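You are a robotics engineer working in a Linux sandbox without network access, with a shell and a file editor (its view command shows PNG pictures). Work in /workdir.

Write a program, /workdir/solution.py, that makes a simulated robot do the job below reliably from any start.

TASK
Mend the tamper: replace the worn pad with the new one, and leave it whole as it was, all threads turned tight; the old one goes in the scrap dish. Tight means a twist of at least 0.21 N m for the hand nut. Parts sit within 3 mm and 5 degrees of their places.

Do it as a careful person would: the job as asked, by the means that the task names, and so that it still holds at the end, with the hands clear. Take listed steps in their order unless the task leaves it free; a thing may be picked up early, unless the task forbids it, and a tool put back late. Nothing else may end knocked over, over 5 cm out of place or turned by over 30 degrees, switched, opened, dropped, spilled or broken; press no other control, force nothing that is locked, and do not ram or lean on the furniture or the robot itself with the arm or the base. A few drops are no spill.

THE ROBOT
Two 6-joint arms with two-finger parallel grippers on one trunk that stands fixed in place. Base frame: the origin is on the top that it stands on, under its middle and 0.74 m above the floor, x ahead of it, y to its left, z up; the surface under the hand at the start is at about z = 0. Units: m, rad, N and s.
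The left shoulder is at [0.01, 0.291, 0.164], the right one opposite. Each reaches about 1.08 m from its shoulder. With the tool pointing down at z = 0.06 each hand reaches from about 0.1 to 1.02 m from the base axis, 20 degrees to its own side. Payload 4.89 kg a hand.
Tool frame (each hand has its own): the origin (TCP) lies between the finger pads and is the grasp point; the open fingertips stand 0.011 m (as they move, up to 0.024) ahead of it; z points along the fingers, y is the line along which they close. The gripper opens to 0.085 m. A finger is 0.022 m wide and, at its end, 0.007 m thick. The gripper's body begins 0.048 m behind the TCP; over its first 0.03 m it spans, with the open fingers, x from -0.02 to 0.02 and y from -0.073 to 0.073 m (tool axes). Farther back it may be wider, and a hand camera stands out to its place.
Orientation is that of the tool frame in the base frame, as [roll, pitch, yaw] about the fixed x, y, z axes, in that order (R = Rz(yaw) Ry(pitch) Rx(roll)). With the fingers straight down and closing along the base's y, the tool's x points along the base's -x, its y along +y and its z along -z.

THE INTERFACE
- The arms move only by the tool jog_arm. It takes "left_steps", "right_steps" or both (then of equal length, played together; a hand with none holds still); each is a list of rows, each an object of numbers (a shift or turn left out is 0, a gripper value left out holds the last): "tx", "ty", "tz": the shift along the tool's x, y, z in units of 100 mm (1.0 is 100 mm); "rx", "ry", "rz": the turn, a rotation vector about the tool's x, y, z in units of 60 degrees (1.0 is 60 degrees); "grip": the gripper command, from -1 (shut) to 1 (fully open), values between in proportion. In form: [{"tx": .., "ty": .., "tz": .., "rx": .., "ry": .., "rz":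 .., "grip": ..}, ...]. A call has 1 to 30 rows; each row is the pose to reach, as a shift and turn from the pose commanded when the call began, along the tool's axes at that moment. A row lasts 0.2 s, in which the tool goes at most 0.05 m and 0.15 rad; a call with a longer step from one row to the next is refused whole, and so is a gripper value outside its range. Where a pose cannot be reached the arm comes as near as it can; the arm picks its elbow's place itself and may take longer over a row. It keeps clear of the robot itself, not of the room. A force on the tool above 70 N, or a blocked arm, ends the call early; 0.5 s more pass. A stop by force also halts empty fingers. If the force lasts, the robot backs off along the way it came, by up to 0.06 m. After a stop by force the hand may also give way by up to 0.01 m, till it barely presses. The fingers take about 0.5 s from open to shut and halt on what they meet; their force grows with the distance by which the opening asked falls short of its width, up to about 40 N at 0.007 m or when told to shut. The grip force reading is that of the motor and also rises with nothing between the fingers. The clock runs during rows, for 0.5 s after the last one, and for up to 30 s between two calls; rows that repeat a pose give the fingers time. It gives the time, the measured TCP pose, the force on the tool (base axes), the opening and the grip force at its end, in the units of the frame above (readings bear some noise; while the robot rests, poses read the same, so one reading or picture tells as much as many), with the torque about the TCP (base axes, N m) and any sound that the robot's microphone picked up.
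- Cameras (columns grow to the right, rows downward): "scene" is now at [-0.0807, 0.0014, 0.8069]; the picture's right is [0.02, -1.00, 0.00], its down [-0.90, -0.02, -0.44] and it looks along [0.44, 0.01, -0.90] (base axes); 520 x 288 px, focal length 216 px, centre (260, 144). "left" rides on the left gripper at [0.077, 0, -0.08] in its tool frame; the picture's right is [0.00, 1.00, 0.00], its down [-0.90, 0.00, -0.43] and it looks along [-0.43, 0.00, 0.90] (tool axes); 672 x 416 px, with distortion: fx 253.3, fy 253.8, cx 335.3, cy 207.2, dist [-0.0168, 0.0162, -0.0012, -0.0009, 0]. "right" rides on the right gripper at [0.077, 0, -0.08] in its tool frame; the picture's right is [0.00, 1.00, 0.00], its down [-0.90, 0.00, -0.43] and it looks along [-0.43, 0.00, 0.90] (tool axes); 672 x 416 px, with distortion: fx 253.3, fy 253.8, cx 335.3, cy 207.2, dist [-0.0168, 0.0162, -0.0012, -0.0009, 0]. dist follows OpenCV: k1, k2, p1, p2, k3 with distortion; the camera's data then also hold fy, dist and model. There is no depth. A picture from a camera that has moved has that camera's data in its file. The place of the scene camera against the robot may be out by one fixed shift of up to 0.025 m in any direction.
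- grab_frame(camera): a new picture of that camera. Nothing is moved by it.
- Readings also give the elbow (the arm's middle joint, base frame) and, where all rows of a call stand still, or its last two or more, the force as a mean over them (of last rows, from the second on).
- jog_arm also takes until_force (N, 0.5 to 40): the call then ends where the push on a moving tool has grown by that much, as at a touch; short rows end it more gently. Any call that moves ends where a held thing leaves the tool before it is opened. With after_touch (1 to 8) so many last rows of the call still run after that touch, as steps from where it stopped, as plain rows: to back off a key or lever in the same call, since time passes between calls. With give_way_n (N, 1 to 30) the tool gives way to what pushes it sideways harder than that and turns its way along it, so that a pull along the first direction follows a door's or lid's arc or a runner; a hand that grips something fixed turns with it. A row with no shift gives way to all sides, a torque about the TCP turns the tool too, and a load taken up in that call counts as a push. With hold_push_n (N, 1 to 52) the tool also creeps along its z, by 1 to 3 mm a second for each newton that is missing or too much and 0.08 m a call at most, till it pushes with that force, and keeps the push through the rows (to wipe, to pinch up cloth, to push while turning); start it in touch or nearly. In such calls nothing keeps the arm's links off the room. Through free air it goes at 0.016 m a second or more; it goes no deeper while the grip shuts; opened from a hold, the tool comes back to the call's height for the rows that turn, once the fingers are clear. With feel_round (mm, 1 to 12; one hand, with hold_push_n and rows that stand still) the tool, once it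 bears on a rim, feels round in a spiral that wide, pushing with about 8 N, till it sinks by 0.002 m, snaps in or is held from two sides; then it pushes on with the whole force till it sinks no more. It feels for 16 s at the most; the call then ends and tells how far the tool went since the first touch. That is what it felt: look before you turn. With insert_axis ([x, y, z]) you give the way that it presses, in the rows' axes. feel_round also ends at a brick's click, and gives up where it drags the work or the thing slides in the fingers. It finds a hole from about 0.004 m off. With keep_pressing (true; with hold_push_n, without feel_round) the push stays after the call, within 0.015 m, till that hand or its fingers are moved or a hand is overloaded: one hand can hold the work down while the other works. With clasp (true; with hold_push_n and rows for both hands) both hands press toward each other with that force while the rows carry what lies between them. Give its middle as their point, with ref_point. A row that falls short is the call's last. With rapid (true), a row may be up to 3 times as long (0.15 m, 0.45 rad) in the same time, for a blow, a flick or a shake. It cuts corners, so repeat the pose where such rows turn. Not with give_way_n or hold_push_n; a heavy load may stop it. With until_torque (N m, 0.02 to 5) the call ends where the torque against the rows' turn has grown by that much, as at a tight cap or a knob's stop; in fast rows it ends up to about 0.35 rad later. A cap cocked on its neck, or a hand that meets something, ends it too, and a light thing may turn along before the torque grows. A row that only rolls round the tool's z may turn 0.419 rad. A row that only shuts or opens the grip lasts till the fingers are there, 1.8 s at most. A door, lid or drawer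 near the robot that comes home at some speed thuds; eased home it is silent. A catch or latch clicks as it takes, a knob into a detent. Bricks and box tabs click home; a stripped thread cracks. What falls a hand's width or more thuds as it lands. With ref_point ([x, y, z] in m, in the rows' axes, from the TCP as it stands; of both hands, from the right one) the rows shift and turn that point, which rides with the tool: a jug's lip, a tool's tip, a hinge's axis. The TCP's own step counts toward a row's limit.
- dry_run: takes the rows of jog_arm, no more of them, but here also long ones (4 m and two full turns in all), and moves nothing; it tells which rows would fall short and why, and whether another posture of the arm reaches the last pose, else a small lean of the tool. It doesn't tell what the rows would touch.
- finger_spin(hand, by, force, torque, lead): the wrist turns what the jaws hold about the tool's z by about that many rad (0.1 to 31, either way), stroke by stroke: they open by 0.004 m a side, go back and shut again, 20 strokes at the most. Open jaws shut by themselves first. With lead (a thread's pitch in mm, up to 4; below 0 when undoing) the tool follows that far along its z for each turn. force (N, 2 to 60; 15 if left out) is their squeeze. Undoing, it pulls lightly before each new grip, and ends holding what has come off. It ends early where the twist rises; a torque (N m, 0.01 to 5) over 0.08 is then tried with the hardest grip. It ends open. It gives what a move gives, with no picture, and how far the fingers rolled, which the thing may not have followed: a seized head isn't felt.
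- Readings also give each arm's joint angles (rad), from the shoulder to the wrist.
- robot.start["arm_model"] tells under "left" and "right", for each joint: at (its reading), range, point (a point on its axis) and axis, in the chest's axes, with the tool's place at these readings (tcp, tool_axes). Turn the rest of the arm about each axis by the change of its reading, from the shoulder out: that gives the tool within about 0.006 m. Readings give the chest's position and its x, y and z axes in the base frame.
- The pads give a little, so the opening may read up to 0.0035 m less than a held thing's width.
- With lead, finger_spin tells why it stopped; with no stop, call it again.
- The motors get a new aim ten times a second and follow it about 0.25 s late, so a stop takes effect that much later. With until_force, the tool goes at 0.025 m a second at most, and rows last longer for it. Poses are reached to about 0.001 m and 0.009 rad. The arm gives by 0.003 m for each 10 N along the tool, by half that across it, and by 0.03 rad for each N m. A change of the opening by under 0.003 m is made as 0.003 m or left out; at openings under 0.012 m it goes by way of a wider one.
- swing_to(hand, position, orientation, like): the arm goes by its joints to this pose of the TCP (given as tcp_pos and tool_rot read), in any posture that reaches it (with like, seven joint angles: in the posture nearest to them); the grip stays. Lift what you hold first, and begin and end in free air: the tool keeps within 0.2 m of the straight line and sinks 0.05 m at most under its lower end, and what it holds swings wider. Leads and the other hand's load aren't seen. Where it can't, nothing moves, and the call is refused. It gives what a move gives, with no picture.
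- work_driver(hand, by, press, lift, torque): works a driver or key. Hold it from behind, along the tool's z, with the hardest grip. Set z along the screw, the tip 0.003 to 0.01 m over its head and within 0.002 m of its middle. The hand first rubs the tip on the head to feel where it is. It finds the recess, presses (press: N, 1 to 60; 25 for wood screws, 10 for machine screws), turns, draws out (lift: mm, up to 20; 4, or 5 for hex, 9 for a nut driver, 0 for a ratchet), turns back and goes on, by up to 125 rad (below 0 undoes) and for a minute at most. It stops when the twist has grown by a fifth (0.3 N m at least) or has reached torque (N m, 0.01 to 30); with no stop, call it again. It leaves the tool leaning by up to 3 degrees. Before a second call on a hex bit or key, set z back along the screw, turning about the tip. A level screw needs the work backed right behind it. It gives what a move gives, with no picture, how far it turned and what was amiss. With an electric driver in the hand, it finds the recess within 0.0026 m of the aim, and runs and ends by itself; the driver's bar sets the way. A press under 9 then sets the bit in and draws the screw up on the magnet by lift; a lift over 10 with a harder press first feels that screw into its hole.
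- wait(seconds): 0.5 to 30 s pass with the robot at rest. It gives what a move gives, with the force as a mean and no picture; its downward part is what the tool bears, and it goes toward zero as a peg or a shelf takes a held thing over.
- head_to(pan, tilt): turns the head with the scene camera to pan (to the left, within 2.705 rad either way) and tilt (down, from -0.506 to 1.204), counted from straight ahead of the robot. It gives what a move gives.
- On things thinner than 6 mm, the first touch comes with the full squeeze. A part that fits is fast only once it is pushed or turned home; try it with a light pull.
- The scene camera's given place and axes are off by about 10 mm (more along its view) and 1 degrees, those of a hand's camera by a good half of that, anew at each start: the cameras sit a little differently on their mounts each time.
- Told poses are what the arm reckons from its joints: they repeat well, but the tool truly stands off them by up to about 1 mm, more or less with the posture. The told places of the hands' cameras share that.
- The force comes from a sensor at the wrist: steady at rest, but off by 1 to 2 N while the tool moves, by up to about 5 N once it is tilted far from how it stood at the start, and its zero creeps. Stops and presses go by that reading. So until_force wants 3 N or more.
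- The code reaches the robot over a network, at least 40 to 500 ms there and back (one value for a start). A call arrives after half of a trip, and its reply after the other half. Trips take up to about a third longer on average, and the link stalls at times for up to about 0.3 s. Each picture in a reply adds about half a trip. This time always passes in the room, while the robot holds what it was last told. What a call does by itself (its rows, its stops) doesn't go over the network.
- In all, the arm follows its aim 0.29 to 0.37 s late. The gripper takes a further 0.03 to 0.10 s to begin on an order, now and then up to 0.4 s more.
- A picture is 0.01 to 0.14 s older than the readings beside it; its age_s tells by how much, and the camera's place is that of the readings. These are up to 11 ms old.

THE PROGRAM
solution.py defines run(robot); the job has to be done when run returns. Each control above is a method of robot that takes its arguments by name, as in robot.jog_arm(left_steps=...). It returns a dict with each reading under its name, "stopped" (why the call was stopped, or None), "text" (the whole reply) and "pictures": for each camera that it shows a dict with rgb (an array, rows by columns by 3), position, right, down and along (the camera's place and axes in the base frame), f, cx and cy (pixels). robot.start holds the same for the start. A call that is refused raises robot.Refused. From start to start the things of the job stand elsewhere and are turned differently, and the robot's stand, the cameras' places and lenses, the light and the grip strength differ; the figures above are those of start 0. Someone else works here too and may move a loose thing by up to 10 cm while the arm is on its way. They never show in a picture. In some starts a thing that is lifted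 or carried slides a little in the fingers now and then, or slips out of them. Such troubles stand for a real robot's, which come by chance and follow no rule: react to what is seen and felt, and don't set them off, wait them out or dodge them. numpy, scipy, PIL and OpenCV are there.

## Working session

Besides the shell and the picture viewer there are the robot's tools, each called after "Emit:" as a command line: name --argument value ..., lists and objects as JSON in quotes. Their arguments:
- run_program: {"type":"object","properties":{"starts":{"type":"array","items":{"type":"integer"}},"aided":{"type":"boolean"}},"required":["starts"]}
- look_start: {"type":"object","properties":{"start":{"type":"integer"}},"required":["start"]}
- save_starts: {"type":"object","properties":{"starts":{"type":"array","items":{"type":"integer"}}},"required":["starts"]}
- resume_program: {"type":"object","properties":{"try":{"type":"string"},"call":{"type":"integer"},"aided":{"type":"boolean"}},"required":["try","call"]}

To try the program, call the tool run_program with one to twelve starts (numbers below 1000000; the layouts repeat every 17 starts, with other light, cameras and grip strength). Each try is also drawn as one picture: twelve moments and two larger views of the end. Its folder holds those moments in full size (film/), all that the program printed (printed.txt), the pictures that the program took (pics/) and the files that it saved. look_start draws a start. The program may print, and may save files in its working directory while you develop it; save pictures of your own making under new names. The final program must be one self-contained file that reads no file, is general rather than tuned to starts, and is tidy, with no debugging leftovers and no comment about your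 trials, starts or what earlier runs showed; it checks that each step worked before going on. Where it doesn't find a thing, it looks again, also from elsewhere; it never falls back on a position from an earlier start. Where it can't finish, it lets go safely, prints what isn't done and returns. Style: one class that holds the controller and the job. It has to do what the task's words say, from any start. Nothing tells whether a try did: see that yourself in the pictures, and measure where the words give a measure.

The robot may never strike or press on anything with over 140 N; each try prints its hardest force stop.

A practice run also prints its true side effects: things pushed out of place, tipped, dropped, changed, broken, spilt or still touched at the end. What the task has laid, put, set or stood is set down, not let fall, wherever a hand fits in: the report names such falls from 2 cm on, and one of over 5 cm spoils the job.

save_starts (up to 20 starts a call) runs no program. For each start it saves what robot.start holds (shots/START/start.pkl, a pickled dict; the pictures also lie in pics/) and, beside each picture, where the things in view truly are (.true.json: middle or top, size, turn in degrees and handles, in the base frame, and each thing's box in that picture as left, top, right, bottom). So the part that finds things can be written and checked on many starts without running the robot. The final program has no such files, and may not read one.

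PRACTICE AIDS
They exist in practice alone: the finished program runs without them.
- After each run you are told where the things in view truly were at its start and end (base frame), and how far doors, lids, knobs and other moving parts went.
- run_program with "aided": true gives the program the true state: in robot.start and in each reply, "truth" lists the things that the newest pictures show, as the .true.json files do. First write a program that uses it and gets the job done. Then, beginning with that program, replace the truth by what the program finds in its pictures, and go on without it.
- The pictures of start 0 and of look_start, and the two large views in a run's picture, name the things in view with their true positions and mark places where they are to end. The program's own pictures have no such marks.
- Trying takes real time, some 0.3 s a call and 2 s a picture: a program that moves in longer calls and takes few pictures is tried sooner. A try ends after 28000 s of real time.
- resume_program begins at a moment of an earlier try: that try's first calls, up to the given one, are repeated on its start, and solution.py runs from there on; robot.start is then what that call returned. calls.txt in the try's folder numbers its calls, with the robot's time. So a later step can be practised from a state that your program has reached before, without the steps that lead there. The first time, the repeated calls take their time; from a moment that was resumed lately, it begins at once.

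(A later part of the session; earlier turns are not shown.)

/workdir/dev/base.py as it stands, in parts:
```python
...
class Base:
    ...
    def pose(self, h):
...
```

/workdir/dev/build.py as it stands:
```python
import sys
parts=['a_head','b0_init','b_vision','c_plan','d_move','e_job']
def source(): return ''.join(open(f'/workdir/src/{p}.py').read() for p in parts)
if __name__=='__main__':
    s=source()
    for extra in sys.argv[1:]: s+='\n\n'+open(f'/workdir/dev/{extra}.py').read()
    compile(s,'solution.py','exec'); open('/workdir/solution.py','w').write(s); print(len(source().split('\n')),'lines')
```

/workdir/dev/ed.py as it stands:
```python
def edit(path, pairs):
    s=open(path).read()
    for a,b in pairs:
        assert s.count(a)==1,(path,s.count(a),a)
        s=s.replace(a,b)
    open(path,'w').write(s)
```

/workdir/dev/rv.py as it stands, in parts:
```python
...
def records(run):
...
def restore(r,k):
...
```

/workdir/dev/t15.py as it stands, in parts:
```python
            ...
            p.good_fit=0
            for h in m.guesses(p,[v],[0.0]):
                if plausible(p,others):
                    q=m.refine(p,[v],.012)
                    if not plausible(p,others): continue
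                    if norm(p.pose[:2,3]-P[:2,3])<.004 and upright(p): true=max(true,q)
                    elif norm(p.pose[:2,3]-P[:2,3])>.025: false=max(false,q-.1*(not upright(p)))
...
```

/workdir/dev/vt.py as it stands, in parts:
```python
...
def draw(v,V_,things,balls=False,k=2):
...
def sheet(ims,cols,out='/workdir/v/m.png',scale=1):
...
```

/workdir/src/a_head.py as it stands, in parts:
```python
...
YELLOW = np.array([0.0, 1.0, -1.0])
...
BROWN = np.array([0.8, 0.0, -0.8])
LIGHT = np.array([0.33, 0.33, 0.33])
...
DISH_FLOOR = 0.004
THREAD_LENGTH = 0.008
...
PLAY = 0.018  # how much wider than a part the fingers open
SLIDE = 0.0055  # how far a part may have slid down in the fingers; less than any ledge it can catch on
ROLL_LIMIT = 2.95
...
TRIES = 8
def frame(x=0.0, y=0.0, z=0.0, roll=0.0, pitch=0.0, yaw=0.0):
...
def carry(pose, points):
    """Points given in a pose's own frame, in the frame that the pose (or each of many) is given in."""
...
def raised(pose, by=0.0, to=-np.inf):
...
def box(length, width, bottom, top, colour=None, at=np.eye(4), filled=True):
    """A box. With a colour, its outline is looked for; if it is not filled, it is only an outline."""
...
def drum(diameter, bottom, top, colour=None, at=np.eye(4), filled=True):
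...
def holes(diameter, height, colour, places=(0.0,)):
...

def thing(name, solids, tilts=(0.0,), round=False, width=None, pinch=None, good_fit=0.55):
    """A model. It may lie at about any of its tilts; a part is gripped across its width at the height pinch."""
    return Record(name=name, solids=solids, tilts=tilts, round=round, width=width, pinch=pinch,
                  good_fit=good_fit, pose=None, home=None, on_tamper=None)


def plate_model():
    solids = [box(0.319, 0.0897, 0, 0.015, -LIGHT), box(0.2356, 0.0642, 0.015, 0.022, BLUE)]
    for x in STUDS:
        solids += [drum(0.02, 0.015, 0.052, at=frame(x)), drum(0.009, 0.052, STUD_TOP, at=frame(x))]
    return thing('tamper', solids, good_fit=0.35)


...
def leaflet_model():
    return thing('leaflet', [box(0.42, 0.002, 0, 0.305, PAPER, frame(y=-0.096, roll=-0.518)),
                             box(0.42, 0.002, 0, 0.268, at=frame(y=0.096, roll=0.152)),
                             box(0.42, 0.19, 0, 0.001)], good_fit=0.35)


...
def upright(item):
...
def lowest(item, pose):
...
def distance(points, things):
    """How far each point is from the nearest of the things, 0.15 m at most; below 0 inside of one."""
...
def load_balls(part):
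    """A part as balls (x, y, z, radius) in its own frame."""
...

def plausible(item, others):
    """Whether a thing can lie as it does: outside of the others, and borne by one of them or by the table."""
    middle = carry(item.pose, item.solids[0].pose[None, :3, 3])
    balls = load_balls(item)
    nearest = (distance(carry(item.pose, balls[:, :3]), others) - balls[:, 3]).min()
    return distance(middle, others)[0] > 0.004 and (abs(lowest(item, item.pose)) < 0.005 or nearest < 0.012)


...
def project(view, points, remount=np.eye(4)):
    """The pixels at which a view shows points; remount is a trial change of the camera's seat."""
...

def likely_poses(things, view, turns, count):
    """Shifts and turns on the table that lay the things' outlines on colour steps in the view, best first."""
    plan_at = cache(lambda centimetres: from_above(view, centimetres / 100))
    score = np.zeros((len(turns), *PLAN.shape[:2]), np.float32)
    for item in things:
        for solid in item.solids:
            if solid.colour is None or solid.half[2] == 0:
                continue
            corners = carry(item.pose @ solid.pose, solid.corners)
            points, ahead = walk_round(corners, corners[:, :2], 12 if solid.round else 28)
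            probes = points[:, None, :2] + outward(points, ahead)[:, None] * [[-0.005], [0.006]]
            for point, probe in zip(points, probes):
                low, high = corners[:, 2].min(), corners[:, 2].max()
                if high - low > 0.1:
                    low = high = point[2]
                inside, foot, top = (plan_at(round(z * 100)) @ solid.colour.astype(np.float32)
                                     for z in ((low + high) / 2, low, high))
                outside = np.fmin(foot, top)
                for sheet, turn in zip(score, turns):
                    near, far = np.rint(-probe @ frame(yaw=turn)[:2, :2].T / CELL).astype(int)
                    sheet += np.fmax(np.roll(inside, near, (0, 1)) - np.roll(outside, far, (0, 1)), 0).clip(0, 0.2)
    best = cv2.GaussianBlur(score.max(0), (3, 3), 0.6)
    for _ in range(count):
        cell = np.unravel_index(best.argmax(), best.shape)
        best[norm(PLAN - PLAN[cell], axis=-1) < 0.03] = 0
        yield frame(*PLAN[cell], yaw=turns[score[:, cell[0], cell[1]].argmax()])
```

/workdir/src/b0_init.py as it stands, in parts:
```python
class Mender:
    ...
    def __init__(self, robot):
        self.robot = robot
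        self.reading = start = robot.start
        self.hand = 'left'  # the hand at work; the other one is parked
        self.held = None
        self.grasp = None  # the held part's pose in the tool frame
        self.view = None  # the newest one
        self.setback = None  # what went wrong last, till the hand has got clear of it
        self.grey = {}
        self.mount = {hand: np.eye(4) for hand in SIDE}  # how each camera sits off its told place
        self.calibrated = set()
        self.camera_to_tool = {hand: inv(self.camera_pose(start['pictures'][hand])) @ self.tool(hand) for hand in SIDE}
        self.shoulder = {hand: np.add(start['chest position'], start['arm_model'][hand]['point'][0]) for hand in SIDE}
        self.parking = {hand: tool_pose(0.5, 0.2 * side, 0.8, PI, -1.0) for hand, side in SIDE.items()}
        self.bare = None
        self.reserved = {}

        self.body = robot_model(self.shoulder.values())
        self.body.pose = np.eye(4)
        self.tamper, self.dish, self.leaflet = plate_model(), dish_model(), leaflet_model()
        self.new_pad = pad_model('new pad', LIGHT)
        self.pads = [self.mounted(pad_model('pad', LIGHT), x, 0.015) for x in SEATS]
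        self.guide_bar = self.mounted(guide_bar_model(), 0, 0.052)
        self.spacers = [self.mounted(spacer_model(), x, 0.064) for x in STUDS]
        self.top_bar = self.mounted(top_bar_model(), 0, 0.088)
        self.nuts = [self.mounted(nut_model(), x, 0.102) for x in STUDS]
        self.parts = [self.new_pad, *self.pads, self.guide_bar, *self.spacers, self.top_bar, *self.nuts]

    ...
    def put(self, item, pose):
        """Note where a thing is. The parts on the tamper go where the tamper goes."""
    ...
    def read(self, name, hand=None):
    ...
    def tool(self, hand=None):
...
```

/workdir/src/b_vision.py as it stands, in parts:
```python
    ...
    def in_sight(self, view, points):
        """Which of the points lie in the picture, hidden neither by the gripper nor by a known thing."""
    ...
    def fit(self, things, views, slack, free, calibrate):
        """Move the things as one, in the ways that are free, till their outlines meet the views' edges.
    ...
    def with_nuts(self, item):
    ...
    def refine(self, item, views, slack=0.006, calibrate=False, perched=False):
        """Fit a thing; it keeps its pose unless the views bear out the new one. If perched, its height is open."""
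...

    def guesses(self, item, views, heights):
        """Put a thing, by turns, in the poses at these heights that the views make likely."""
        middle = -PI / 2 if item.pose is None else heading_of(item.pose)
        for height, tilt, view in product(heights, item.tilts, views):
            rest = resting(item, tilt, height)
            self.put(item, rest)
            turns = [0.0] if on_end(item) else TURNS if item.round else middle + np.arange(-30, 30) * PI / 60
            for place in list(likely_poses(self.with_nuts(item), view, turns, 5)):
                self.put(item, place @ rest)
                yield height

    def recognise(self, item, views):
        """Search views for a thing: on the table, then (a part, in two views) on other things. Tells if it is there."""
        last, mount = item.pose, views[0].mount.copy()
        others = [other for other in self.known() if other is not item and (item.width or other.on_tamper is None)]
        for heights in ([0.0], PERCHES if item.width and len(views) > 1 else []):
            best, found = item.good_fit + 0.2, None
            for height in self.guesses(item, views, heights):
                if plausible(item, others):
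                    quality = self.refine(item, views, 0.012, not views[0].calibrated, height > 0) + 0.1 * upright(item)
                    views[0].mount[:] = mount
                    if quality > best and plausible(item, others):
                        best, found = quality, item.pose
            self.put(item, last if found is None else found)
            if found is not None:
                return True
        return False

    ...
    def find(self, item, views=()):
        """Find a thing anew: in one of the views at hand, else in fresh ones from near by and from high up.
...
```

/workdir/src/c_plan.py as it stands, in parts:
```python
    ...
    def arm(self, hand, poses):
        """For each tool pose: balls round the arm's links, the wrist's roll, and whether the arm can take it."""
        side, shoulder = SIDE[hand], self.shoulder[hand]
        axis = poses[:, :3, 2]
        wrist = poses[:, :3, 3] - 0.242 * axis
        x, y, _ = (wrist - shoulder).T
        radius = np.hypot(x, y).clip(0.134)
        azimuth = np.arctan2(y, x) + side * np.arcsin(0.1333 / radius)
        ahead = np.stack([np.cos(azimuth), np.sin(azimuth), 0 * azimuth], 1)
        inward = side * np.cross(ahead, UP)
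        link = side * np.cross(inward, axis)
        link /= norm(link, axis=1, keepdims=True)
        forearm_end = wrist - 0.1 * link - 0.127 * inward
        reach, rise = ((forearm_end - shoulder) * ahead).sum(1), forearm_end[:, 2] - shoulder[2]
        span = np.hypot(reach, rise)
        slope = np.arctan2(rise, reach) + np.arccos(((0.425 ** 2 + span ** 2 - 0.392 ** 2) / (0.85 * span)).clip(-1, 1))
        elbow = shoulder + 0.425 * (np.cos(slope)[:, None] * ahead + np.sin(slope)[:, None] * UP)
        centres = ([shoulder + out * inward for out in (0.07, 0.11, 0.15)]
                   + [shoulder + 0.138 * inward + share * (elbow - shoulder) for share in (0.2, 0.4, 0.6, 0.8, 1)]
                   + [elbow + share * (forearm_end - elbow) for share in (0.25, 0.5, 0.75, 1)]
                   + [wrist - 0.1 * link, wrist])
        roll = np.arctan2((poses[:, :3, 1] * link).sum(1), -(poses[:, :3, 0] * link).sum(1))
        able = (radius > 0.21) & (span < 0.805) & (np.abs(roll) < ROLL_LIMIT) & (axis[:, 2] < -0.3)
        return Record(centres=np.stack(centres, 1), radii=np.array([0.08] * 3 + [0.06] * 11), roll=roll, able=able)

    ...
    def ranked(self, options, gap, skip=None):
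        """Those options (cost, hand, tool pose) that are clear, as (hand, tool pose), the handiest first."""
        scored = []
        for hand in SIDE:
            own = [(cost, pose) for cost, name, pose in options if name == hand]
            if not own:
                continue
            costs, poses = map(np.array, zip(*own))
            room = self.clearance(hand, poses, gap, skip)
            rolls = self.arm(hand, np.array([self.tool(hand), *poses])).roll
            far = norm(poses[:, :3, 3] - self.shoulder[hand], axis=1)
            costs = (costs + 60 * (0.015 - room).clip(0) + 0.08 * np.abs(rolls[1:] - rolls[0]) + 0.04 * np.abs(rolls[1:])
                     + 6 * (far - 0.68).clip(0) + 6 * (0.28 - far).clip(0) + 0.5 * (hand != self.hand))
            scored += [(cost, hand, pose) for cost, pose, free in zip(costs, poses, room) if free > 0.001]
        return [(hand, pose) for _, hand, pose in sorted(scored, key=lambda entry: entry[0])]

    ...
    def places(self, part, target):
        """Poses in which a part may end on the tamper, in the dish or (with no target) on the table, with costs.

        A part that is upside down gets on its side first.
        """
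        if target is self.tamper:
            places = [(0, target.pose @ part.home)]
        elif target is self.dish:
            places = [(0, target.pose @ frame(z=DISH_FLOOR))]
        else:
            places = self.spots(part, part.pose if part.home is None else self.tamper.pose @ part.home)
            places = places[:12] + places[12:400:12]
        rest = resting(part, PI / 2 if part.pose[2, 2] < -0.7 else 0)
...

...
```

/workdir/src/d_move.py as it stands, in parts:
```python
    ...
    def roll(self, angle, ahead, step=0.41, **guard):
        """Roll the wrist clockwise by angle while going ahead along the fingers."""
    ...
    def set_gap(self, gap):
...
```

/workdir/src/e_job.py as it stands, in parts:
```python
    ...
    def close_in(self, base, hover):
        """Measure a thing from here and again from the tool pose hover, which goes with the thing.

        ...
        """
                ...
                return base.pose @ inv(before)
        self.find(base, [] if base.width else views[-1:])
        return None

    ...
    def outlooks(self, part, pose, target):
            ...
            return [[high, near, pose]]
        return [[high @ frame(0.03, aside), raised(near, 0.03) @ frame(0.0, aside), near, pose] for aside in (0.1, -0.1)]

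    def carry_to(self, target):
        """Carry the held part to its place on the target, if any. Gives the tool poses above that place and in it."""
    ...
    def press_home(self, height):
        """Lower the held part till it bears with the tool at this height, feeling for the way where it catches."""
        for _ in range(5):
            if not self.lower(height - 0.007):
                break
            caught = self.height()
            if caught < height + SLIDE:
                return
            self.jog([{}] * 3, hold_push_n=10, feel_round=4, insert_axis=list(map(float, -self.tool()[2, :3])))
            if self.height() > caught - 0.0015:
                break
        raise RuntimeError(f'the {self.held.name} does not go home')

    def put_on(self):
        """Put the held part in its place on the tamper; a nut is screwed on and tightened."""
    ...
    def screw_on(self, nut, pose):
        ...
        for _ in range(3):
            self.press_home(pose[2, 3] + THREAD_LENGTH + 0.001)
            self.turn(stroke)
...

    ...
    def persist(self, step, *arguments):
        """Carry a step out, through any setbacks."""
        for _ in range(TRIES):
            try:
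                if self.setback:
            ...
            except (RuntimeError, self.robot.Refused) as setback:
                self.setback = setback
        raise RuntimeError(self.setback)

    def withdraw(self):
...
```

View /workdir/v/m.png

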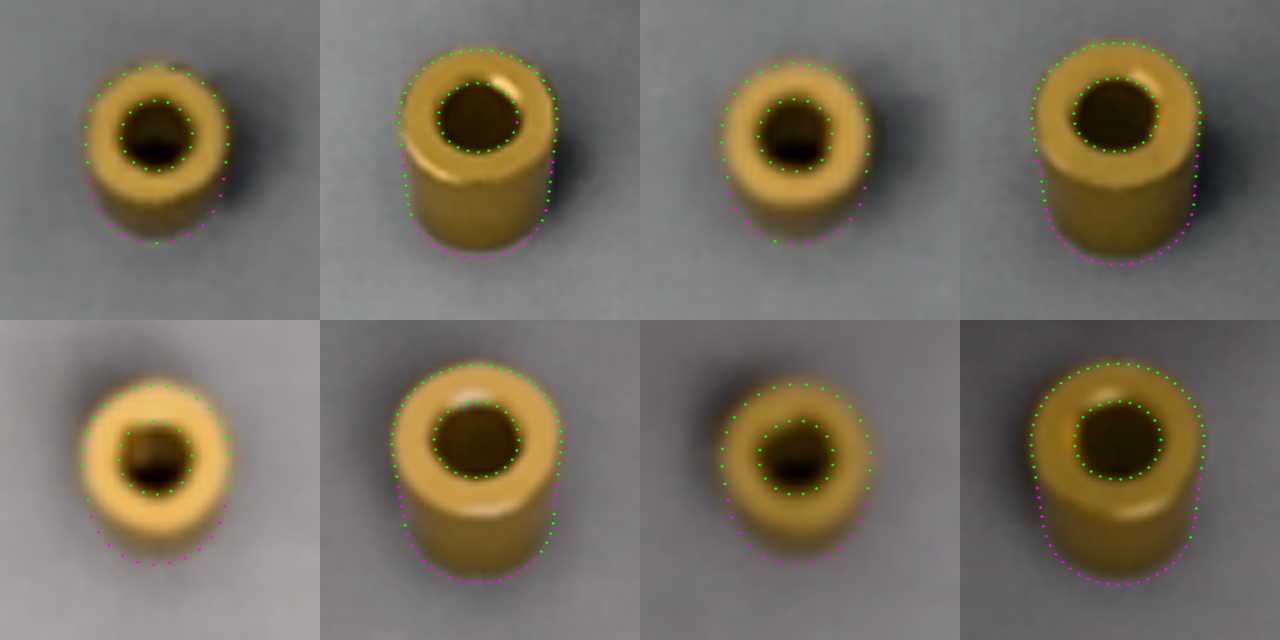

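```bash
cd /workdir && cat > /tmp/v1.py <<'E'
exec(open('/workdir/dev/rv.py').read())
import re
S=[]; E_=[]; opts=[(d,b,t,c) for c in (YELLOW,BROWN) for d in (.022,.0212) for b in (0,.002,.003,.004) for t in (.024,)]
for k in (34,36,37,38,40,42,43,45,46,48,49):
    L=open('/workdir/runs/012_start%d/log.txt'%k).read().split('\n'); R=list(records('012_start%d'%k))
    ids=[int(re.search(r'LOOK (\d+)',L[i-1])[1]) for i,l in enumerate(L) if 'refine(spacer, [view' in l]
    for n,i in enumerate(ids):
        m,v=restore(R[i],k); p=min(m.spacers,key=lambda p:norm(p.pose[:2,3]-v.tool[:2,3]))
        if m.refine(p,[v])<.3 or not upright(p): continue
        row=[]; P=p.pose.copy(); er=[]
        for d,b,t,c in opts:
            p.pose=P; p.solids=[drum(d,b,t,c)]+holes(.011,.024,LIGHT); row.append(m.fit([p],[v],.002,[X,Y],False)); er.append((inv(v.tool)@p.pose-inv(v.tool)@P)[0,3]*1000)
        S.append(row); E_.append(er)
for o,q,e in zip(opts,np.percentile(S,[0,10,50,90],axis=0).T,np.mean(E_,0)): print(o[:3],o[3][0],np.round(q,2),round(e,2))
E
python3 /tmp/v1.py
```

```text
(0.022, 0, 0.024) 0.0 [0.63 0.63 0.67 0.73] -0.0
(0.022, 0.002, 0.024) 0.0 [0.63 0.64 0.77 0.91] -0.01
(0.022, 0.003, 0.024) 0.0 [0.63 0.63 0.77 0.9 ] 0.04
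(0.022, 0.004, 0.024) 0.0 [0.63 0.63 0.76 0.92] 0.11
(0.0212, 0, 0.024) 0.0 [0.63 0.64 0.75 0.91] -0.35
(0.0212, 0.002, 0.024) 0.0 [0.63 0.63 0.75 0.94] -0.14
(0.0212, 0.003, 0.024) 0.0 [0.63 0.64 0.74 0.93] -0.04
(0.0212, 0.004, 0.024) 0.0 [0.63 0.64 0.73 0.93] -0.03
(0.022, 0, 0.024) 0.8 [0.63 0.63 0.68 0.74] -0.04
(0.022, 0.002, 0.024) 0.8 [0.63 0.63 0.78 0.93] -0.05
(0.022, 0.003, 0.024) 0.8 [0.63 0.63 0.77 0.92] 0.02
(0.022, 0.004, 0.024) 0.8 [0.63 0.63 0.77 0.95] 0.08
(0.0212, 0, 0.024) 0.8 [0.63 0.63 0.73 0.89] -0.38
(0.0212, 0.002, 0.024) 0.8 [0.63 0.64 0.74 0.94] -0.15
(0.0212, 0.003, 0.024) 0.8 [0.61 0.63 0.76 0.93] -0.05
(0.0212, 0.004, 0.024) 0.8 [0.63 0.64 0.75 0.92] -0.03
```

```bash
cd /workdir && cat > /tmp/e.py <<'E'
exec(open('/workdir/dev/ed.py').read())
edit('/workdir/src/a_head.py',[("good_fit=0.55):","good_fit=0.43):"),("return thing('tamper', solids, good_fit=0.35)","return thing('tamper', solids, good_fit=0.28)"),
("box(0.42, 0.19, 0, 0.001)], good_fit=0.35)","box(0.42, 0.19, 0, 0.001)], good_fit=0.28)"),
('''def plausible(item, others):
    """Whether a thing can lie as it does: outside of the others, and borne by one of them or by the table."""
    middle = carry(item.pose, item.solids[0].pose[None, :3, 3])
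    balls = load_balls(item)
    nearest = (distance(carry(item.pose, balls[:, :3]), others) - balls[:, 3]).min()
    return distance(middle, others)[0] > 0.004 and (abs(lowest(item, item.pose)) < 0.005 or nearest < 0.012)
''','''def plausible(item, pose, others):
    """Whether a thing can lie in a pose: outside of the others, and borne by one of them or by the table."""
    middle = carry(pose, item.solids[0].pose[None, :3, 3])
    balls = load_balls(item)
    nearest = (distance(carry(pose, balls[:, :3]), others) - balls[:, 3]).min()
    return distance(middle, others)[0] > 0.004 and (abs(lowest(item, pose)) < 0.005 or nearest < 0.012)
'''),
("def likely_poses(things, view, turns, count):","def likely_poses(things, view, turns):"),
("    for _ in range(count):\n        cell =","    for _ in range(24):\n        cell ="),
("SLIDE = 0.0055  # how far a part may have slid down in the fingers; less than any ledge it can catch on","SLIDE = 0.009  # how far a part may have slid down in the fingers"),
])
edit('/workdir/src/b0_init.py',[("""        self.grey = {}
""","""        self.failures = 0  # in the step at hand
        self.chance = np.random.default_rng(0)
        self.grey = {}
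""")])
edit('/workdir/src/b_vision.py',[('''    def guesses(self, item, views, heights):
        """Put a thing, by turns, in the poses at these heights that the views make likely."""
''','''    def guesses(self, item, views, heights, others):
        """Put a thing, by turns, in the poses at these heights that the views make likely and the others leave open."""
'''),("""            for place in list(likely_poses(self.with_nuts(item), view, turns, 5)):
                self.put(item, place @ rest)
""","""            poses = [place @ rest for place in likely_poses(self.with_nuts(item), view, turns)]
            for pose in islice((pose for pose in poses if plausible(item, pose, others)), 5):
                self.put(item, pose)
"""),("""            best, found = item.good_fit + 0.2, None
            for height in self.guesses(item, views, heights):
                if plausible(item, others):
                    quality = self.refine(item, views, 0.012, not views[0].calibrated, height > 0) + 0.1 * upright(item)
                    views[0].mount[:] = mount
                    if quality > best and plausible(item, others):
                        best, found = quality, item.pose
""","""            best, found = item.good_fit + 0.25, None
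            for height in self.guesses(item, views, heights, others):
                quality = self.refine(item, views, 0.012, not views[0].calibrated, height > 0) + 0.1 * upright(item)
                views[0].mount[:] = mount
                if quality > best and plausible(item, item.pose, others):
                    best, found = quality, item.pose
""")])
edit('/workdir/src/c_plan.py',[("(radius > 0.21)","(radius > 0.228)"),
('''        """Those options (cost, hand, tool pose) that are clear, as (hand, tool pose), the handiest first."""
        scored = []
''','''        """Those options (cost, hand, tool pose) that are clear, as (hand, tool pose), the handiest first.

        When a step keeps failing, chance gets a say in the order, so that other ways are tried.
        """
        scored, whim = [], 0.7 * np.clip(self.failures - 1, 0, 2)
'''),
("""            scored += [(cost, hand""","""            costs += whim * (self.chance.random() + self.chance.random(len(costs)))
            scored += [(cost, hand"""),
("""            places = [(0, target.pose @ frame(z=DISH_FLOOR))]
""","""            places = [(40 * abs(x), target.pose @ frame(x, 0, DISH_FLOOR)) for x in (0, 0.025, -0.025)]
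""")])
edit('/workdir/src/e_job.py',[("""        self.find(base, [] if base.width else views[-1:])
""","""        self.failures += 1
        self.find(base, [] if base.width else views[-1:])
"""),
("""        return [[high @ frame(0.03, aside), raised(near, 0.03) @ frame(0.0, aside), near, pose] for aside in (0.1, -0.1)]
""","""        return [[high @ frame(0.03, aside), raised(near, 0.03) @ frame(0.0, aside), near, pose]
                for aside in np.roll((0.1, -0.1), self.failures)]
"""),
('''        """Lower the held part till it bears with the tool at this height, feeling for the way where it catches."""
''','''        """Lower the held part till it bears with the tool at this height, feeling for the way where it catches.

        A part that bears a little early and has no way further down has slid in the fingers.
        """
'''),
("""            if caught < height + SLIDE:
                return
""","""            if caught < height + 0.0025:
                return
"""),("""            if self.height() > caught - 0.0015:
                break
""","""            if self.height() > caught - 0.0015:
                if caught < height + SLIDE:
                    return
                break
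"""),
("self.press_home(pose[2, 3] + THREAD_LENGTH + 0.001)","self.press_home(pose[2, 3] + THREAD_LENGTH - 0.0007)"),
("""        for _ in range(TRIES):
""","""        self.failures = 0
        for _ in range(TRIES):
"""),("""                self.setback = setback
""","""                self.setback = setback
                self.failures += 1
""")])
E
python3 /tmp/e.py; sed -i 's/m.guesses(p,\[v\],\[0.0\])/m.guesses(p,[v],[0.0],others)/; s/plausible(p,others)/plausible(p,p.pose,others)/g' dev/t15.py;  (timeout 560 python3 dev/t15.py 34,36,37,38,40,42 3 > /tmp/a.txt 2>&1 & timeout 560 python3 dev/t15.py 43,45,46,48,49,50 3 > /tmp/b.txt 2>&1; wait); cat /tmp/a.txt /tmp/b.txt
```

```text
top bar true 0.87 0.87 0.87 0.88 0.89 0.89 0.90 0.91 0.92 0.92 0.92 0.93 0.93 0.94 | false 0.19 0.17 0.14 0.12 0.11 0.09 0.06 0.05 n 18
hand nut true 0.68 0.68 0.79 0.80 0.81 0.81 0.81 0.81 0.86 0.87 0.89 0.92 0.92 0.92 | false 0.93 0.31 0.29 0.26 0.19 0.19 0.17 0.13 n 18
guide bar true 0.58 0.64 0.85 0.87 0.90 0.92 0.93 0.93 0.94 0.95 0.95 0.96 0.96 0.96 | false 0.61 0.60 0.58 0.57 0.57 0.57 0.54 0.54 n 17
spacer true 0.00 0.00 0.00 0.00 0.00 0.00 0.00 0.00 0.61 0.63 0.63 0.63 0.64 0.65 | false 0.54 0.26 0.26 0.19 0.19 0.17 0.16 0.16 n 18
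new pad true 0.77 0.84 0.85 0.88 0.90 0.90 0.92 0.92 0.93 0.93 0.93 0.93 0.93 | false 0.54 0.35 0.35 0.32 0.32 0.29 0.29 0.16 n 13
scrap dish true 0.00 0.00 0.00 0.00 0.89 0.94 0.97 | false 0.18 0.12 0.10 0.09 0.09 0.02 0.00 n 7
61.82700490951538
new pad true 0.79 0.80 0.83 0.83 0.83 0.83 0.85 0.86 0.87 0.87 0.93 0.93 0.93 0.94 | false 0.49 0.40 0.33 0.21 0.21 0.19 0.19 0.18 n 14
guide bar true 0.56 0.60 0.63 0.66 0.72 0.78 0.90 0.91 0.92 0.95 0.95 | false 0.55 0.49 0.46 0.45 0.42 0.40 0.38 0.29 n 11
spacer true 0.00 0.00 0.00 0.00 0.00 0.63 0.63 0.64 0.66 0.66 0.71 0.71 0.80 0.90 | false 0.51 0.48 0.46 0.44 0.32 0.28 0.25 0.17 n 14
hand nut true 0.79 0.79 0.80 0.80 0.80 0.82 0.83 0.88 0.89 0.90 0.91 0.92 0.92 0.92 | false 0.31 0.29 0.18 0.18 0.16 0.13 0.12 0.11 n 18
top bar true 0.00 0.66 0.84 0.87 0.89 0.89 0.91 0.92 0.92 0.93 0.93 0.94 0.94 0.94 | false 0.37 0.19 0.18 0.17 0.13 0.11 0.10 0.08 n 18
scrap dish true 0.00 0.00 0.00 0.00 0.00 0.00 0.95 | false 0.31 0.13 0.13 0.12 0.08 0.06 0.02 n 7
worn pad true 0.78 0.83 0.92 | false 0.25 0.24 0.17 n 3
57.37401723861694
```

```bash
cd /workdir && cat > /tmp/v3.py <<'E'
exec(open('/workdir/dev/rv.py').read())
def crop(m,v,p,k=4,r=120):
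    im=draw(v,m,[p],k=k); c=project(v,carry(p.pose,np.array([[0,0,.012]])))[0]*k; H,W=im.shape[:2]; x,y=int(W-c[0]),int(H-c[1])
    return np.ascontiguousarray(im[max(y-r,0):y+r,max(x-r,0):x+r])
rng=np.random.default_rng(0); ims=[]
for k in (34,36,37,38,40,42):
    R=[r for r in records('012_start%d'%k) if len(r['state']['calibrated'])==2 and r['state']['held'] is None and r['reading'][r['state']['hand']+'_tcp_pos'][2]>.23]
    n=0
    for i in rng.permutation(len(R)):
        r=R[i]; m,v=restore(r,k)
        for p in m.spacers:
            if p.on_tamper is not None or n>=4 or norm(p.pose[:2,3]-v.tool[:2,3])>.16: continue
            if m.in_sight(v,carry(p.pose,np.array([[0,0,.07]]))).mean()<1: continue
            n+=1; P=p.pose.copy(); p.pose=np.eye(4); C=list(likely_poses([p],v,[0.0])); d=[norm(c[:2,3]-P[:2,3]) for c in C]
            p.pose=C[np.argmin(d)]; q=m.fit([p],[v],.012,[X,Y],False); e=norm(p.pose[:2,3]-P[:2,3]); p.pose=P
            print(k,i,'rank',np.argmin(d),'off %.1f'%(min(d)*1000),'q %.2f e %.1f'%(q,e*1000),'at truth %.2f'%m.fit([p],[v],.003,[X,Y],False))
            if e>.004 or min(d)>.01: ims.append(crop(m,v,p))
sheet(ims[:10],5)
E
python3 /tmp/v3.py
```

```text
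34 13 rank 16 off 0.0 q 0.67 e 0.2 at truth 0.67
34 14 rank 8 off 4.0 q 0.71 e 0.5 at truth 0.71
34 11 rank 0 off 4.0 q 0.61 e 0.9 at truth 0.61
36 15 rank 3 off 0.0 q 0.71 e 0.8 at truth 0.69
36 13 rank 8 off 0.0 q 0.79 e 2.0 at truth 0.75
36 11 rank 8 off 0.0 q 0.89 e 0.5 at truth 0.89
36 10 rank 1 off 0.0 q 0.75 e 0.6 at truth 0.75
37 14 rank 9 off 0.0 q 0.70 e 0.6 at truth 0.72
37 9 rank 0 off 0.0 q 0.65 e 1.1 at truth 0.67
37 13 rank 7 off 0.0 q 0.66 e 1.4 at truth 0.66
38 8 rank 6 off 0.0 q 0.64 e 1.3 at truth 0.64
38 10 rank 0 off 0.0 q 0.64 e 1.0 at truth 0.63
38 11 rank 7 off 0.0 q 0.63 e 1.3 at truth 0.63
40 10 rank 1 off 4.0 q 0.78 e 3.2 at truth 0.78
40 10 rank 5 off 8.0 q 0.64 e 4.5 at truth 0.64
40 11 rank 13 off 4.0 q 0.63 e 3.3 at truth 0.63
42 16 rank 4 off 4.0 q 0.63 e 3.7 at truth 0.64
42 15 rank 1 off 0.0 q 0.63 e 2.5 at truth 0.63
42 6 rank 0 off 0.0 q 0.65 e 2.4 at truth 0.65
42 14 rank 0 off 0.0 q 0.76 e 2.4 at truth 0.76
```

View /workdir/v/m.png

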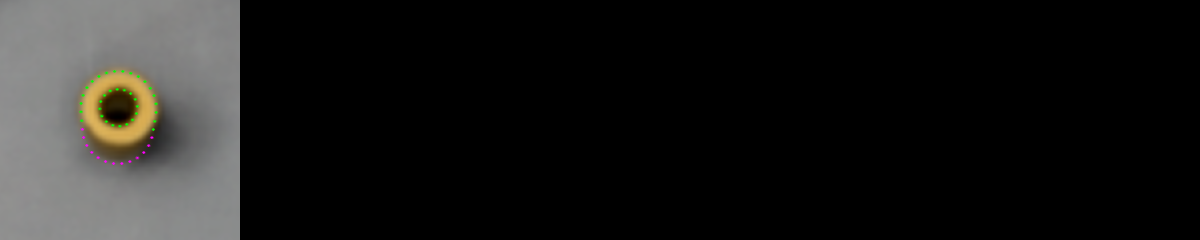

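```bash
cd /workdir && sed -i 's/if plausible(item, pose, others)), 5):/if plausible(item, pose, others)), 15 if item.round else 5):/; ' src/b_vision.py && sed -i 's/    for _ in range(24):/    for _ in range(30):/' src/a_head.py && sed -i 's/<.004 and upright/<.006 and upright/' dev/t15.py && (timeout 560 python3 dev/t15.py 34,36,37,38,40,42 3 > /tmp/a.txt 2>&1 & timeout 560 python3 dev/t15.py 43,45,46,48,49,50 3 > /tmp/b.txt 2>&1; wait); cat /tmp/a.txt /tmp/b.txt | grep -v "bar\|dish"
```

```text
hand nut true 0.68 0.68 0.79 0.80 0.81 0.81 0.81 0.81 0.86 0.87 0.89 0.92 0.92 0.92 | false 0.93 0.31 0.31 0.29 0.24 0.19 0.19 0.17 n 18
spacer true 0.61 0.63 0.63 0.63 0.63 0.64 0.64 0.64 0.65 0.65 0.66 0.67 0.70 0.71 | false 0.54 0.32 0.30 0.26 0.26 0.26 0.26 0.25 n 18
new pad true 0.77 0.84 0.85 0.88 0.90 0.90 0.92 0.92 0.93 0.93 0.93 0.93 0.93 | false 0.63 0.54 0.35 0.35 0.34 0.33 0.32 0.29 n 13
101.2617199420929
new pad true 0.79 0.80 0.83 0.83 0.83 0.83 0.85 0.86 0.87 0.87 0.93 0.93 0.93 0.94 | false 0.49 0.40 0.39 0.33 0.31 0.30 0.29 0.27 n 14
spacer true 0.63 0.63 0.63 0.63 0.64 0.64 0.66 0.66 0.70 0.71 0.71 0.72 0.80 0.90 | false 0.51 0.48 0.46 0.44 0.42 0.38 0.32 0.32 n 14
hand nut true 0.79 0.79 0.80 0.80 0.80 0.82 0.83 0.88 0.89 0.90 0.91 0.92 0.92 0.92 | false 0.32 0.31 0.18 0.18 0.16 0.16 0.15 0.13 n 18
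worn pad true 0.78 0.83 0.92 | false 0.35 0.26 0.24 n 3
98.3422749042511
```

```bash
cd /workdir && (timeout 570 python3 dev/mock.py 10,0,1,2,3,4,5,6,7 3 & timeout 570 python3 dev/mock.py 8,9,11,12,13,14,15,16 3; wait) 2>&1 | grep -v "is mended" | cut -c1-300
```

```text
LAYOUT 10 OK sim 955 s, 386 calls, 72 pics, real 42 s setbacks []
LAYOUT 8 OK sim 998 s, 428 calls, 72 pics, real 43 s setbacks []
LAYOUT 0 OK sim 958 s, 385 calls, 69 pics, real 43 s setbacks []
LAYOUT 9 OK sim 1028 s, 441 calls, 71 pics, real 45 s setbacks []
LAYOUT 1 OK sim 955 s, 387 calls, 72 pics, real 45 s setbacks []
LAYOUT 11 OK sim 969 s, 387 calls, 70 pics, real 43 s setbacks []
LAYOUT 2 OK sim 972 s, 388 calls, 72 pics, real 47 s setbacks []
LAYOUT 12 OK sim 964 s, 387 calls, 72 pics, real 48 s setbacks []
LAYOUT 3 OK sim 958 s, 386 calls, 72 pics, real 43 s setbacks []
LAYOUT 13 OK sim 960 s, 385 calls, 72 pics, real 45 s setbacks []
LAYOUT 4 OK sim 953 s, 383 calls, 68 pics, real 40 s setbacks []
LAYOUT 14 OK sim 961 s, 391 calls, 72 pics, real 43 s setbacks []
LAYOUT 5 OK sim 956 s, 386 calls, 72 pics, real 45 s setbacks []
LAYOUT 15 OK sim 939 s, 382 calls, 67 pics, real 42 s setbacks []
LAYOUT 6 OK sim 963 s, 386 calls, 72 pics, real 42 s setbacks []
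LAYOUT 16 OK sim 955 s, 386 calls, 72 pics, real 42 s setbacks []
LAYOUT 7 OK sim 944 s, 381 calls, 67 pics, real 40 s setbacks []
```

```bash
cd /workdir; cat > dev/tq.py <<'E'
import re,glob,sys
for f in sorted(glob.glob('/workdir/runs/%s_start*/log.txt'%sys.argv[1])):
    L=open(f).read().split('\n'); out=[]
    for i,l in enumerate(L):
        if re.search(r' tighten\(',l):
            row=[]; last=[x for x in L[:i] if 'set_gap(0)' in x][-1]; pre=[x for x in L[:i] if 'until_torque' in x][-1]
            row.append('snug T%s'%re.search(r' T (\S+)',pre)[1])
            for x in L[i+1:]:
                if 'set_gap(0.048' in x: break
                if 'set_gap(0)' in x: last=x
                if 'until_torque' in x:
                    a,b=(float(re.search(r' h(\S+)',y)[1]) for y in (last,x))
                    row.append('%s%.0f°/%s'%('' if '-> True' in x else 'free ',(a-b+180)%360-180,re.search(r' T (\S+)',x)[1]))
            out.append(' '.join(row))
    print(f.split('start')[1][:-8],' || '.join(out))
E
python3 dev/tq.py 012; grep -l "crack" runs/012_start*/raw.txt; grep -h -o "[^|]*\(thud\|click\|crack\)[^|]*" runs/012_start*/raw.txt | sort | uniq -c | head; awk '$1>=895 && $1<=930' runs/012_start34/log.txt | cut -c1-170; grep "until_torque': 0.4" runs/012_start34/raw.txt | cut -c1-400
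```

```text
34 snug T-0.27 5°/-0.09 2°/-0.3 3°/-0.43 2°/-0.43 || snug T-0.22 8°/-0.33 4°/-0.12 1°/-0.43 2°/-0.39
36 snug T-0.2 7°/-0.13 2°/-0.28 4°/-0.23 1°/-0.41 || snug T-0.18 23°/-0.21 1°/-0.18
37 snug T-0.25 15°/-0.33 2°/-0.33 16°/-0.34 || snug T-0.18 26°/-0.27 4°/-0.19
38 snug T-0.26 7°/-0.2 2°/-0.35 2°/-0.43 1°/-0.44 || snug T-0.21 35°/-0.29 2°/-0.5
40 snug T-0.16 35°/-0.18 3°/-0.32 || snug T-0.18 15°/-0.33 16°/-0.33
42 snug T-0.21 9°/-0.33 2°/-0.39 1°/-0.38 4°/-0.16 || snug T-0.24 12°/-0.24 3°/-0.3 2°/-0.42 1°/-0.38
43 snug T-0.22 12°/-0.27 2°/-0.39 2°/-0.4 2°/-0.4 || snug T-0.26 26°/-0.07 2°/-0.21
45 snug T-0.22 8°/-0.16 2°/-0.22 2°/-0.33 1°/-0.4 || snug T-0.19 33°/-0.21 12°/-0.03
46 snug T-0.2 9°/-0.27 3°/-0.34 2°/-0.4 2°/-0.4 || snug T-0.23 6°/-0.14 9°/-0.01 2°/-0.39 6°/-0.24
48 snug T-0.24 18°/-0.23 2°/-0.34 || snug T-0.24 7°/-0.14 2°/-0.26 9°/-0.08 8°/-0.31
49 snug T-0.21 18°/-0.32 2°/-0.37 2°/-0.38 || snug T-0.22 15°/-0.23 17°/-0.37
50 
 895.4    roll(5.51, 0.001096, 0.15, until_torque=0.22) -> True right <0.3344 0.1431 0.1286 h-70.1 t0.4> F [2.1, 2.5, -1.0] T -0.22 g 0.03
 896.6    set_gap(0.04) -> None right <0.3344 0.1431 0.1286 h-69.2 t0.5> F [0.5, 0.7, -1.5] T 0.01 g 0.0403
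 900.0    roll(-4.794, 0) -> False right <0.3345 0.1430 0.1283 h-154.4 t0.4> F [0.4, 0.3, -1.5] T 0.01 g 0.0403
 901.1    set_gap(0) -> None right <0.3344 0.1440 0.1284 h-154.4 t0.3> F [-0.1, 3.4, -1.6] T 0.07 g 0.03
 901.1    tighten(hand nut, -2.681)
 903.4     roll(1.1, 0.0002188, 0.04, until_torque=0.4) -> True right <0.3343 0.1440 0.1283 h-162.5 t0.3> F [0.8, 1.4, -1.3] T -0.33 g 0.03
 904.6     set_gap(0.04) -> None right <0.3344 0.1440 0.1283 h-161.9 t0.3> F [0.6, 0.4, -1.3] T 0.02 g 0.0403
 905.7     roll(-0.1285, -0) -> False right <0.3344 0.1440 0.1282 h-154.7 t0.3> F [0.7, 0.7, -1.4] T 0.01 g 0.0403
 906.9     set_gap(0) -> None right <0.3344 0.1440 0.1284 h-154.7 t0.3> F [0.0, -0.6, 0.1] T 0.04 g 0.029
 908.4     roll(1.1, 0.0002188, 0.04, until_torque=0.4) -> True right <0.3343 0.1441 0.1283 h-159.1 t0.3> F [1.1, 0.9, -1.4] T -0.12 g 0.029
 909.5     set_gap(0.04) -> None right <0.3344 0.1441 0.1283 h-158.6 t0.4> F [1.0, 0.2, -1.5] T 0.01 g 0.0399
 910.7     roll(-0.07177, -0) -> False right <0.3344 0.1440 0.1282 h-154.6 t0.4> F [0.7, 0.4, -1.3] T 0.02 g 0.0399
 912.0     set_gap(0) -> None right <0.3344 0.1441 0.1283 h-154.7 t0.4> F [-0.4, -0.5, 0.3] T 0.01 g 0.0287
 913.0     roll(1.1, 0.0002188, 0.04, until_torque=0.4) -> True right <0.3344 0.1440 0.1283 h-155.9 t0.3> F [0.6, 1.4, -1.5] T -0.43 g 0.0287
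 914.2     set_gap(0.04) -> None right <0.3344 0.1440 0.1281 h-154.9 t0.3> F [0.8, 0.4, -1.2] T 0.02 g 0.0396
 915.3     roll(-0.006379, -0) -> False right <0.3344 0.1440 0.1280 h-154.4 t0.3> F [0.8, 0.3, -1.3] T 0.01 g 0.0396
 916.5     set_gap(0) -> None right <0.3344 0.1441 0.1282 h-154.4 t0.3> F [-0.4, -0.2, 0.7] T 0.03 g 0.0287
 917.5     roll(1.1, 0.0002188, 0.04, until_torque=0.4) -> True right <0.3344 0.1440 0.1280 h-156.0 t0.3> F [0.6, 1.0, -1.2] T -0.39 g 0.0287
 918.7   set_gap(0.048) -> None right <0.3344 0.1440 0.1280 h-154.9 t0.3> F [0.9, 0.4, -1.1] T 0.01 g 0.0475
 919.9   rise(0.034) -> False right <0.3342 0.1439 0.1623 h-154.9 t0.3> F [1.0, 0.5, -1.6] T 0.01 g 0.0475
 919.9 withdraw()
 919.9  park()
440 785.1 jog_arm right 29 {'rz': 1.05, 'tz': 0.002} {'until_torque': 0.4} [0.2001, -0.0895, 0.128] [3.142, -0.01, 0.499] [0.4, 0.6, -1.2] [-0.16, -0.04, -0.09] 0.0297 40.2 stopped in row 3 (right hand): the torque grew by the amount asked; the commanded pose is now the measured one 
444 789.6 jog_arm right 29 {'rz': 1.05, 'tz': 0.002} {'until_torque': 0.4} [0.2, -0.0894, 0.1279] [3.139, -0.009, 0.56] [0.2, 0.2, -1.1] [0.0, 0.05, -0.3] 0.029 39.5 stopped in row 3 (right hand): the torque grew by the amount asked; the commanded pose is now the measured one 
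448 794.3 jog_arm right 29 {'rz': 1.05, 'tz': 0.002} {'until_torque': 0.4} [0.1997, -0.0892, 0.1288] [3.14, -0.009, 0.539] [0.6, 0.9, -1.2] [-0.1, 0.1, -0.43] 0.0287 40.0 stopped in row 3 (right hand): the torque grew by the amount asked; the commanded pose is now the measured one 
452 798.9 jog_arm right 29 {'rz': 1.05, 'tz': 0.002} {'until_torque': 0.4} [0.1997, -0.0892, 0.1286] [3.141, -0.008, 0.557] [0.2, 0.7, -1.1] [-0.03, 0.13, -0.43] 0.0287 39.4 stopped in row 3 (right hand): the torque grew by the amount asked; the commanded pose is now the measured one 
502 903.4 jog_arm right 29 {'rz': 1.05, 'tz': 0.002} {'until_torque': 0.4} [0.3343, 0.144, 0.1283] [3.14, -0.005, 0.305] [0.8, 1.4, -1.3] [-0.06, 0.12, -0.33] 0.03 40.1 stopped in row 5 (right hand): the torque grew by the amount asked; the commanded pose is now the measured one 
506 908.4 jog_arm right 29 {'rz': 1.05, 'tz': 0.002} {'until_torque': 0.4} [0.3343, 0.1441, 0.1283] [3.14, -0.005, 0.365] [1.1, 0.9, -1.4] [-0.18, 0.17, -0.12] 0.029 39.6 stopped in row 3 (right hand): the torque grew by the amount asked; the commanded pose is now the measured one 
510 913.0 jog_arm right 29 {'rz': 1.05, 'tz': 0.002} {'until_torque': 0.4} [0.3344, 0.144, 0.1283] [3.14, -0.005, 0.421] [0.6, 1.4, -1.5] [-0.15, 0.11, -0.43] 0.0287 39.7 stopped in row 3 (right hand): the torque grew by the amount asked; the commanded pose is now the measured one 
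514 917.5 jog_arm right 29 {'rz': 1.05, 'tz': 0.002} {'until_torque': 0.4} [0.3344, 0.144, 0.128] [3.141, -0.005, 0.419] [0.6, 1.0, -1.2] [-0.09, 0.11, -0.39] 0.0287 40.6 stopped in row 3 (right hand): the torque grew by the amount asked; the commanded pose is now the measured one 
```

```bash
cd /workdir && cat > /tmp/v4.py <<'E'
exec(open('/workdir/dev/rv.py').read())
R=list(records('012_start34'))
for t in R[-1]['truth']:
    if 'nut' in t['name']: print(t)
print(R[-1]['reading']['text'][-900:])
E
python3 /tmp/v4.py; ls runs/012_start34 runs/012_start34/film; cat runs/012_start34/printed.txt
```

```text
{'name': 'hand nut', 'centre': [0.334, 0.145, 0.143], 'size': [0.03, 0.03, 0.017], 'yaw': 153.0, 'tilt': 0, 'foot_top_z': [0.135, 0.152]}
{'name': 'hand nut', 'centre': [0.199, -0.09, 0.11], 'size': [0.03, 0.03, 0.017], 'yaw': 137.0, 'tilt': 0, 'foot_top_z': [0.102, 0.119]}
time_s: 820.7
left_tcp_pos: [0.4964, 0.2013, 0.8006]
left_tool_rot: [3.138, 1.005, 3.14]
left_wrist_force: [0.6, 0.7, 1.2]
left_ft_torque: [-0.03, 0.15, -0.1]
left_finger_gap: 0.0851
left_finger_force: 0.0
left_joint angles: [0.323, -0.136, 0.0, 0.974, 1.819, 1.843, 0.176]
left_elbow: [0.0029, 0.432, 0.5851]
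right_tcp_pos: [0.3331, 0.1438, 0.1614]
right_tool_rot: [-3.138, 0.0, 0.443]
right_wrist_force: [0.8, 0.2, -1.1]
right_ft_torque: [-0.02, 0.12, 0.01]
right_finger_gap: 0.0297
right_finger_force: 39.3
right_joint angles: [0.902, 0.367, 0.0, 1.618, 1.986, 1.567, -2.681]
right_elbow: [0.149, -0.296, 0.5611]
right joints allow a turn about the tool's z of: [5.585, -0.349]
chest position: [0.0, -0.0, 0.1641]
chest axes: [[1.0, 0.0, 0.0], [0.0, 1.0, 0.0], [0.0, 0.0, 1.0]]
head pan, tilt: [0.22, 1.147]
runs/012_start34:
calls.txt
film
film.png
log.txt
pics
printed.txt
raw.txt
solution.py
state_128.pkl
state_178.pkl
state_196.pkl
state_212.pkl
state_229.pkl
state_248.pkl
state_268.pkl
state_304.pkl
state_326.pkl
state_348.pkl
state_368.pkl
state_388.pkl
state_454.pkl
state_75.pkl
views.pkl

runs/012_start34/film:
00_0s.png
01_42s.png
02_79s.png
03_122s.png
04_174s.png
05_219s.png
06_311s.png
07_387s.png
08_539s.png
09_740s.png
10_826s.png
11_928s.png
The tamper is mended.
t=928 0 setbacks
```

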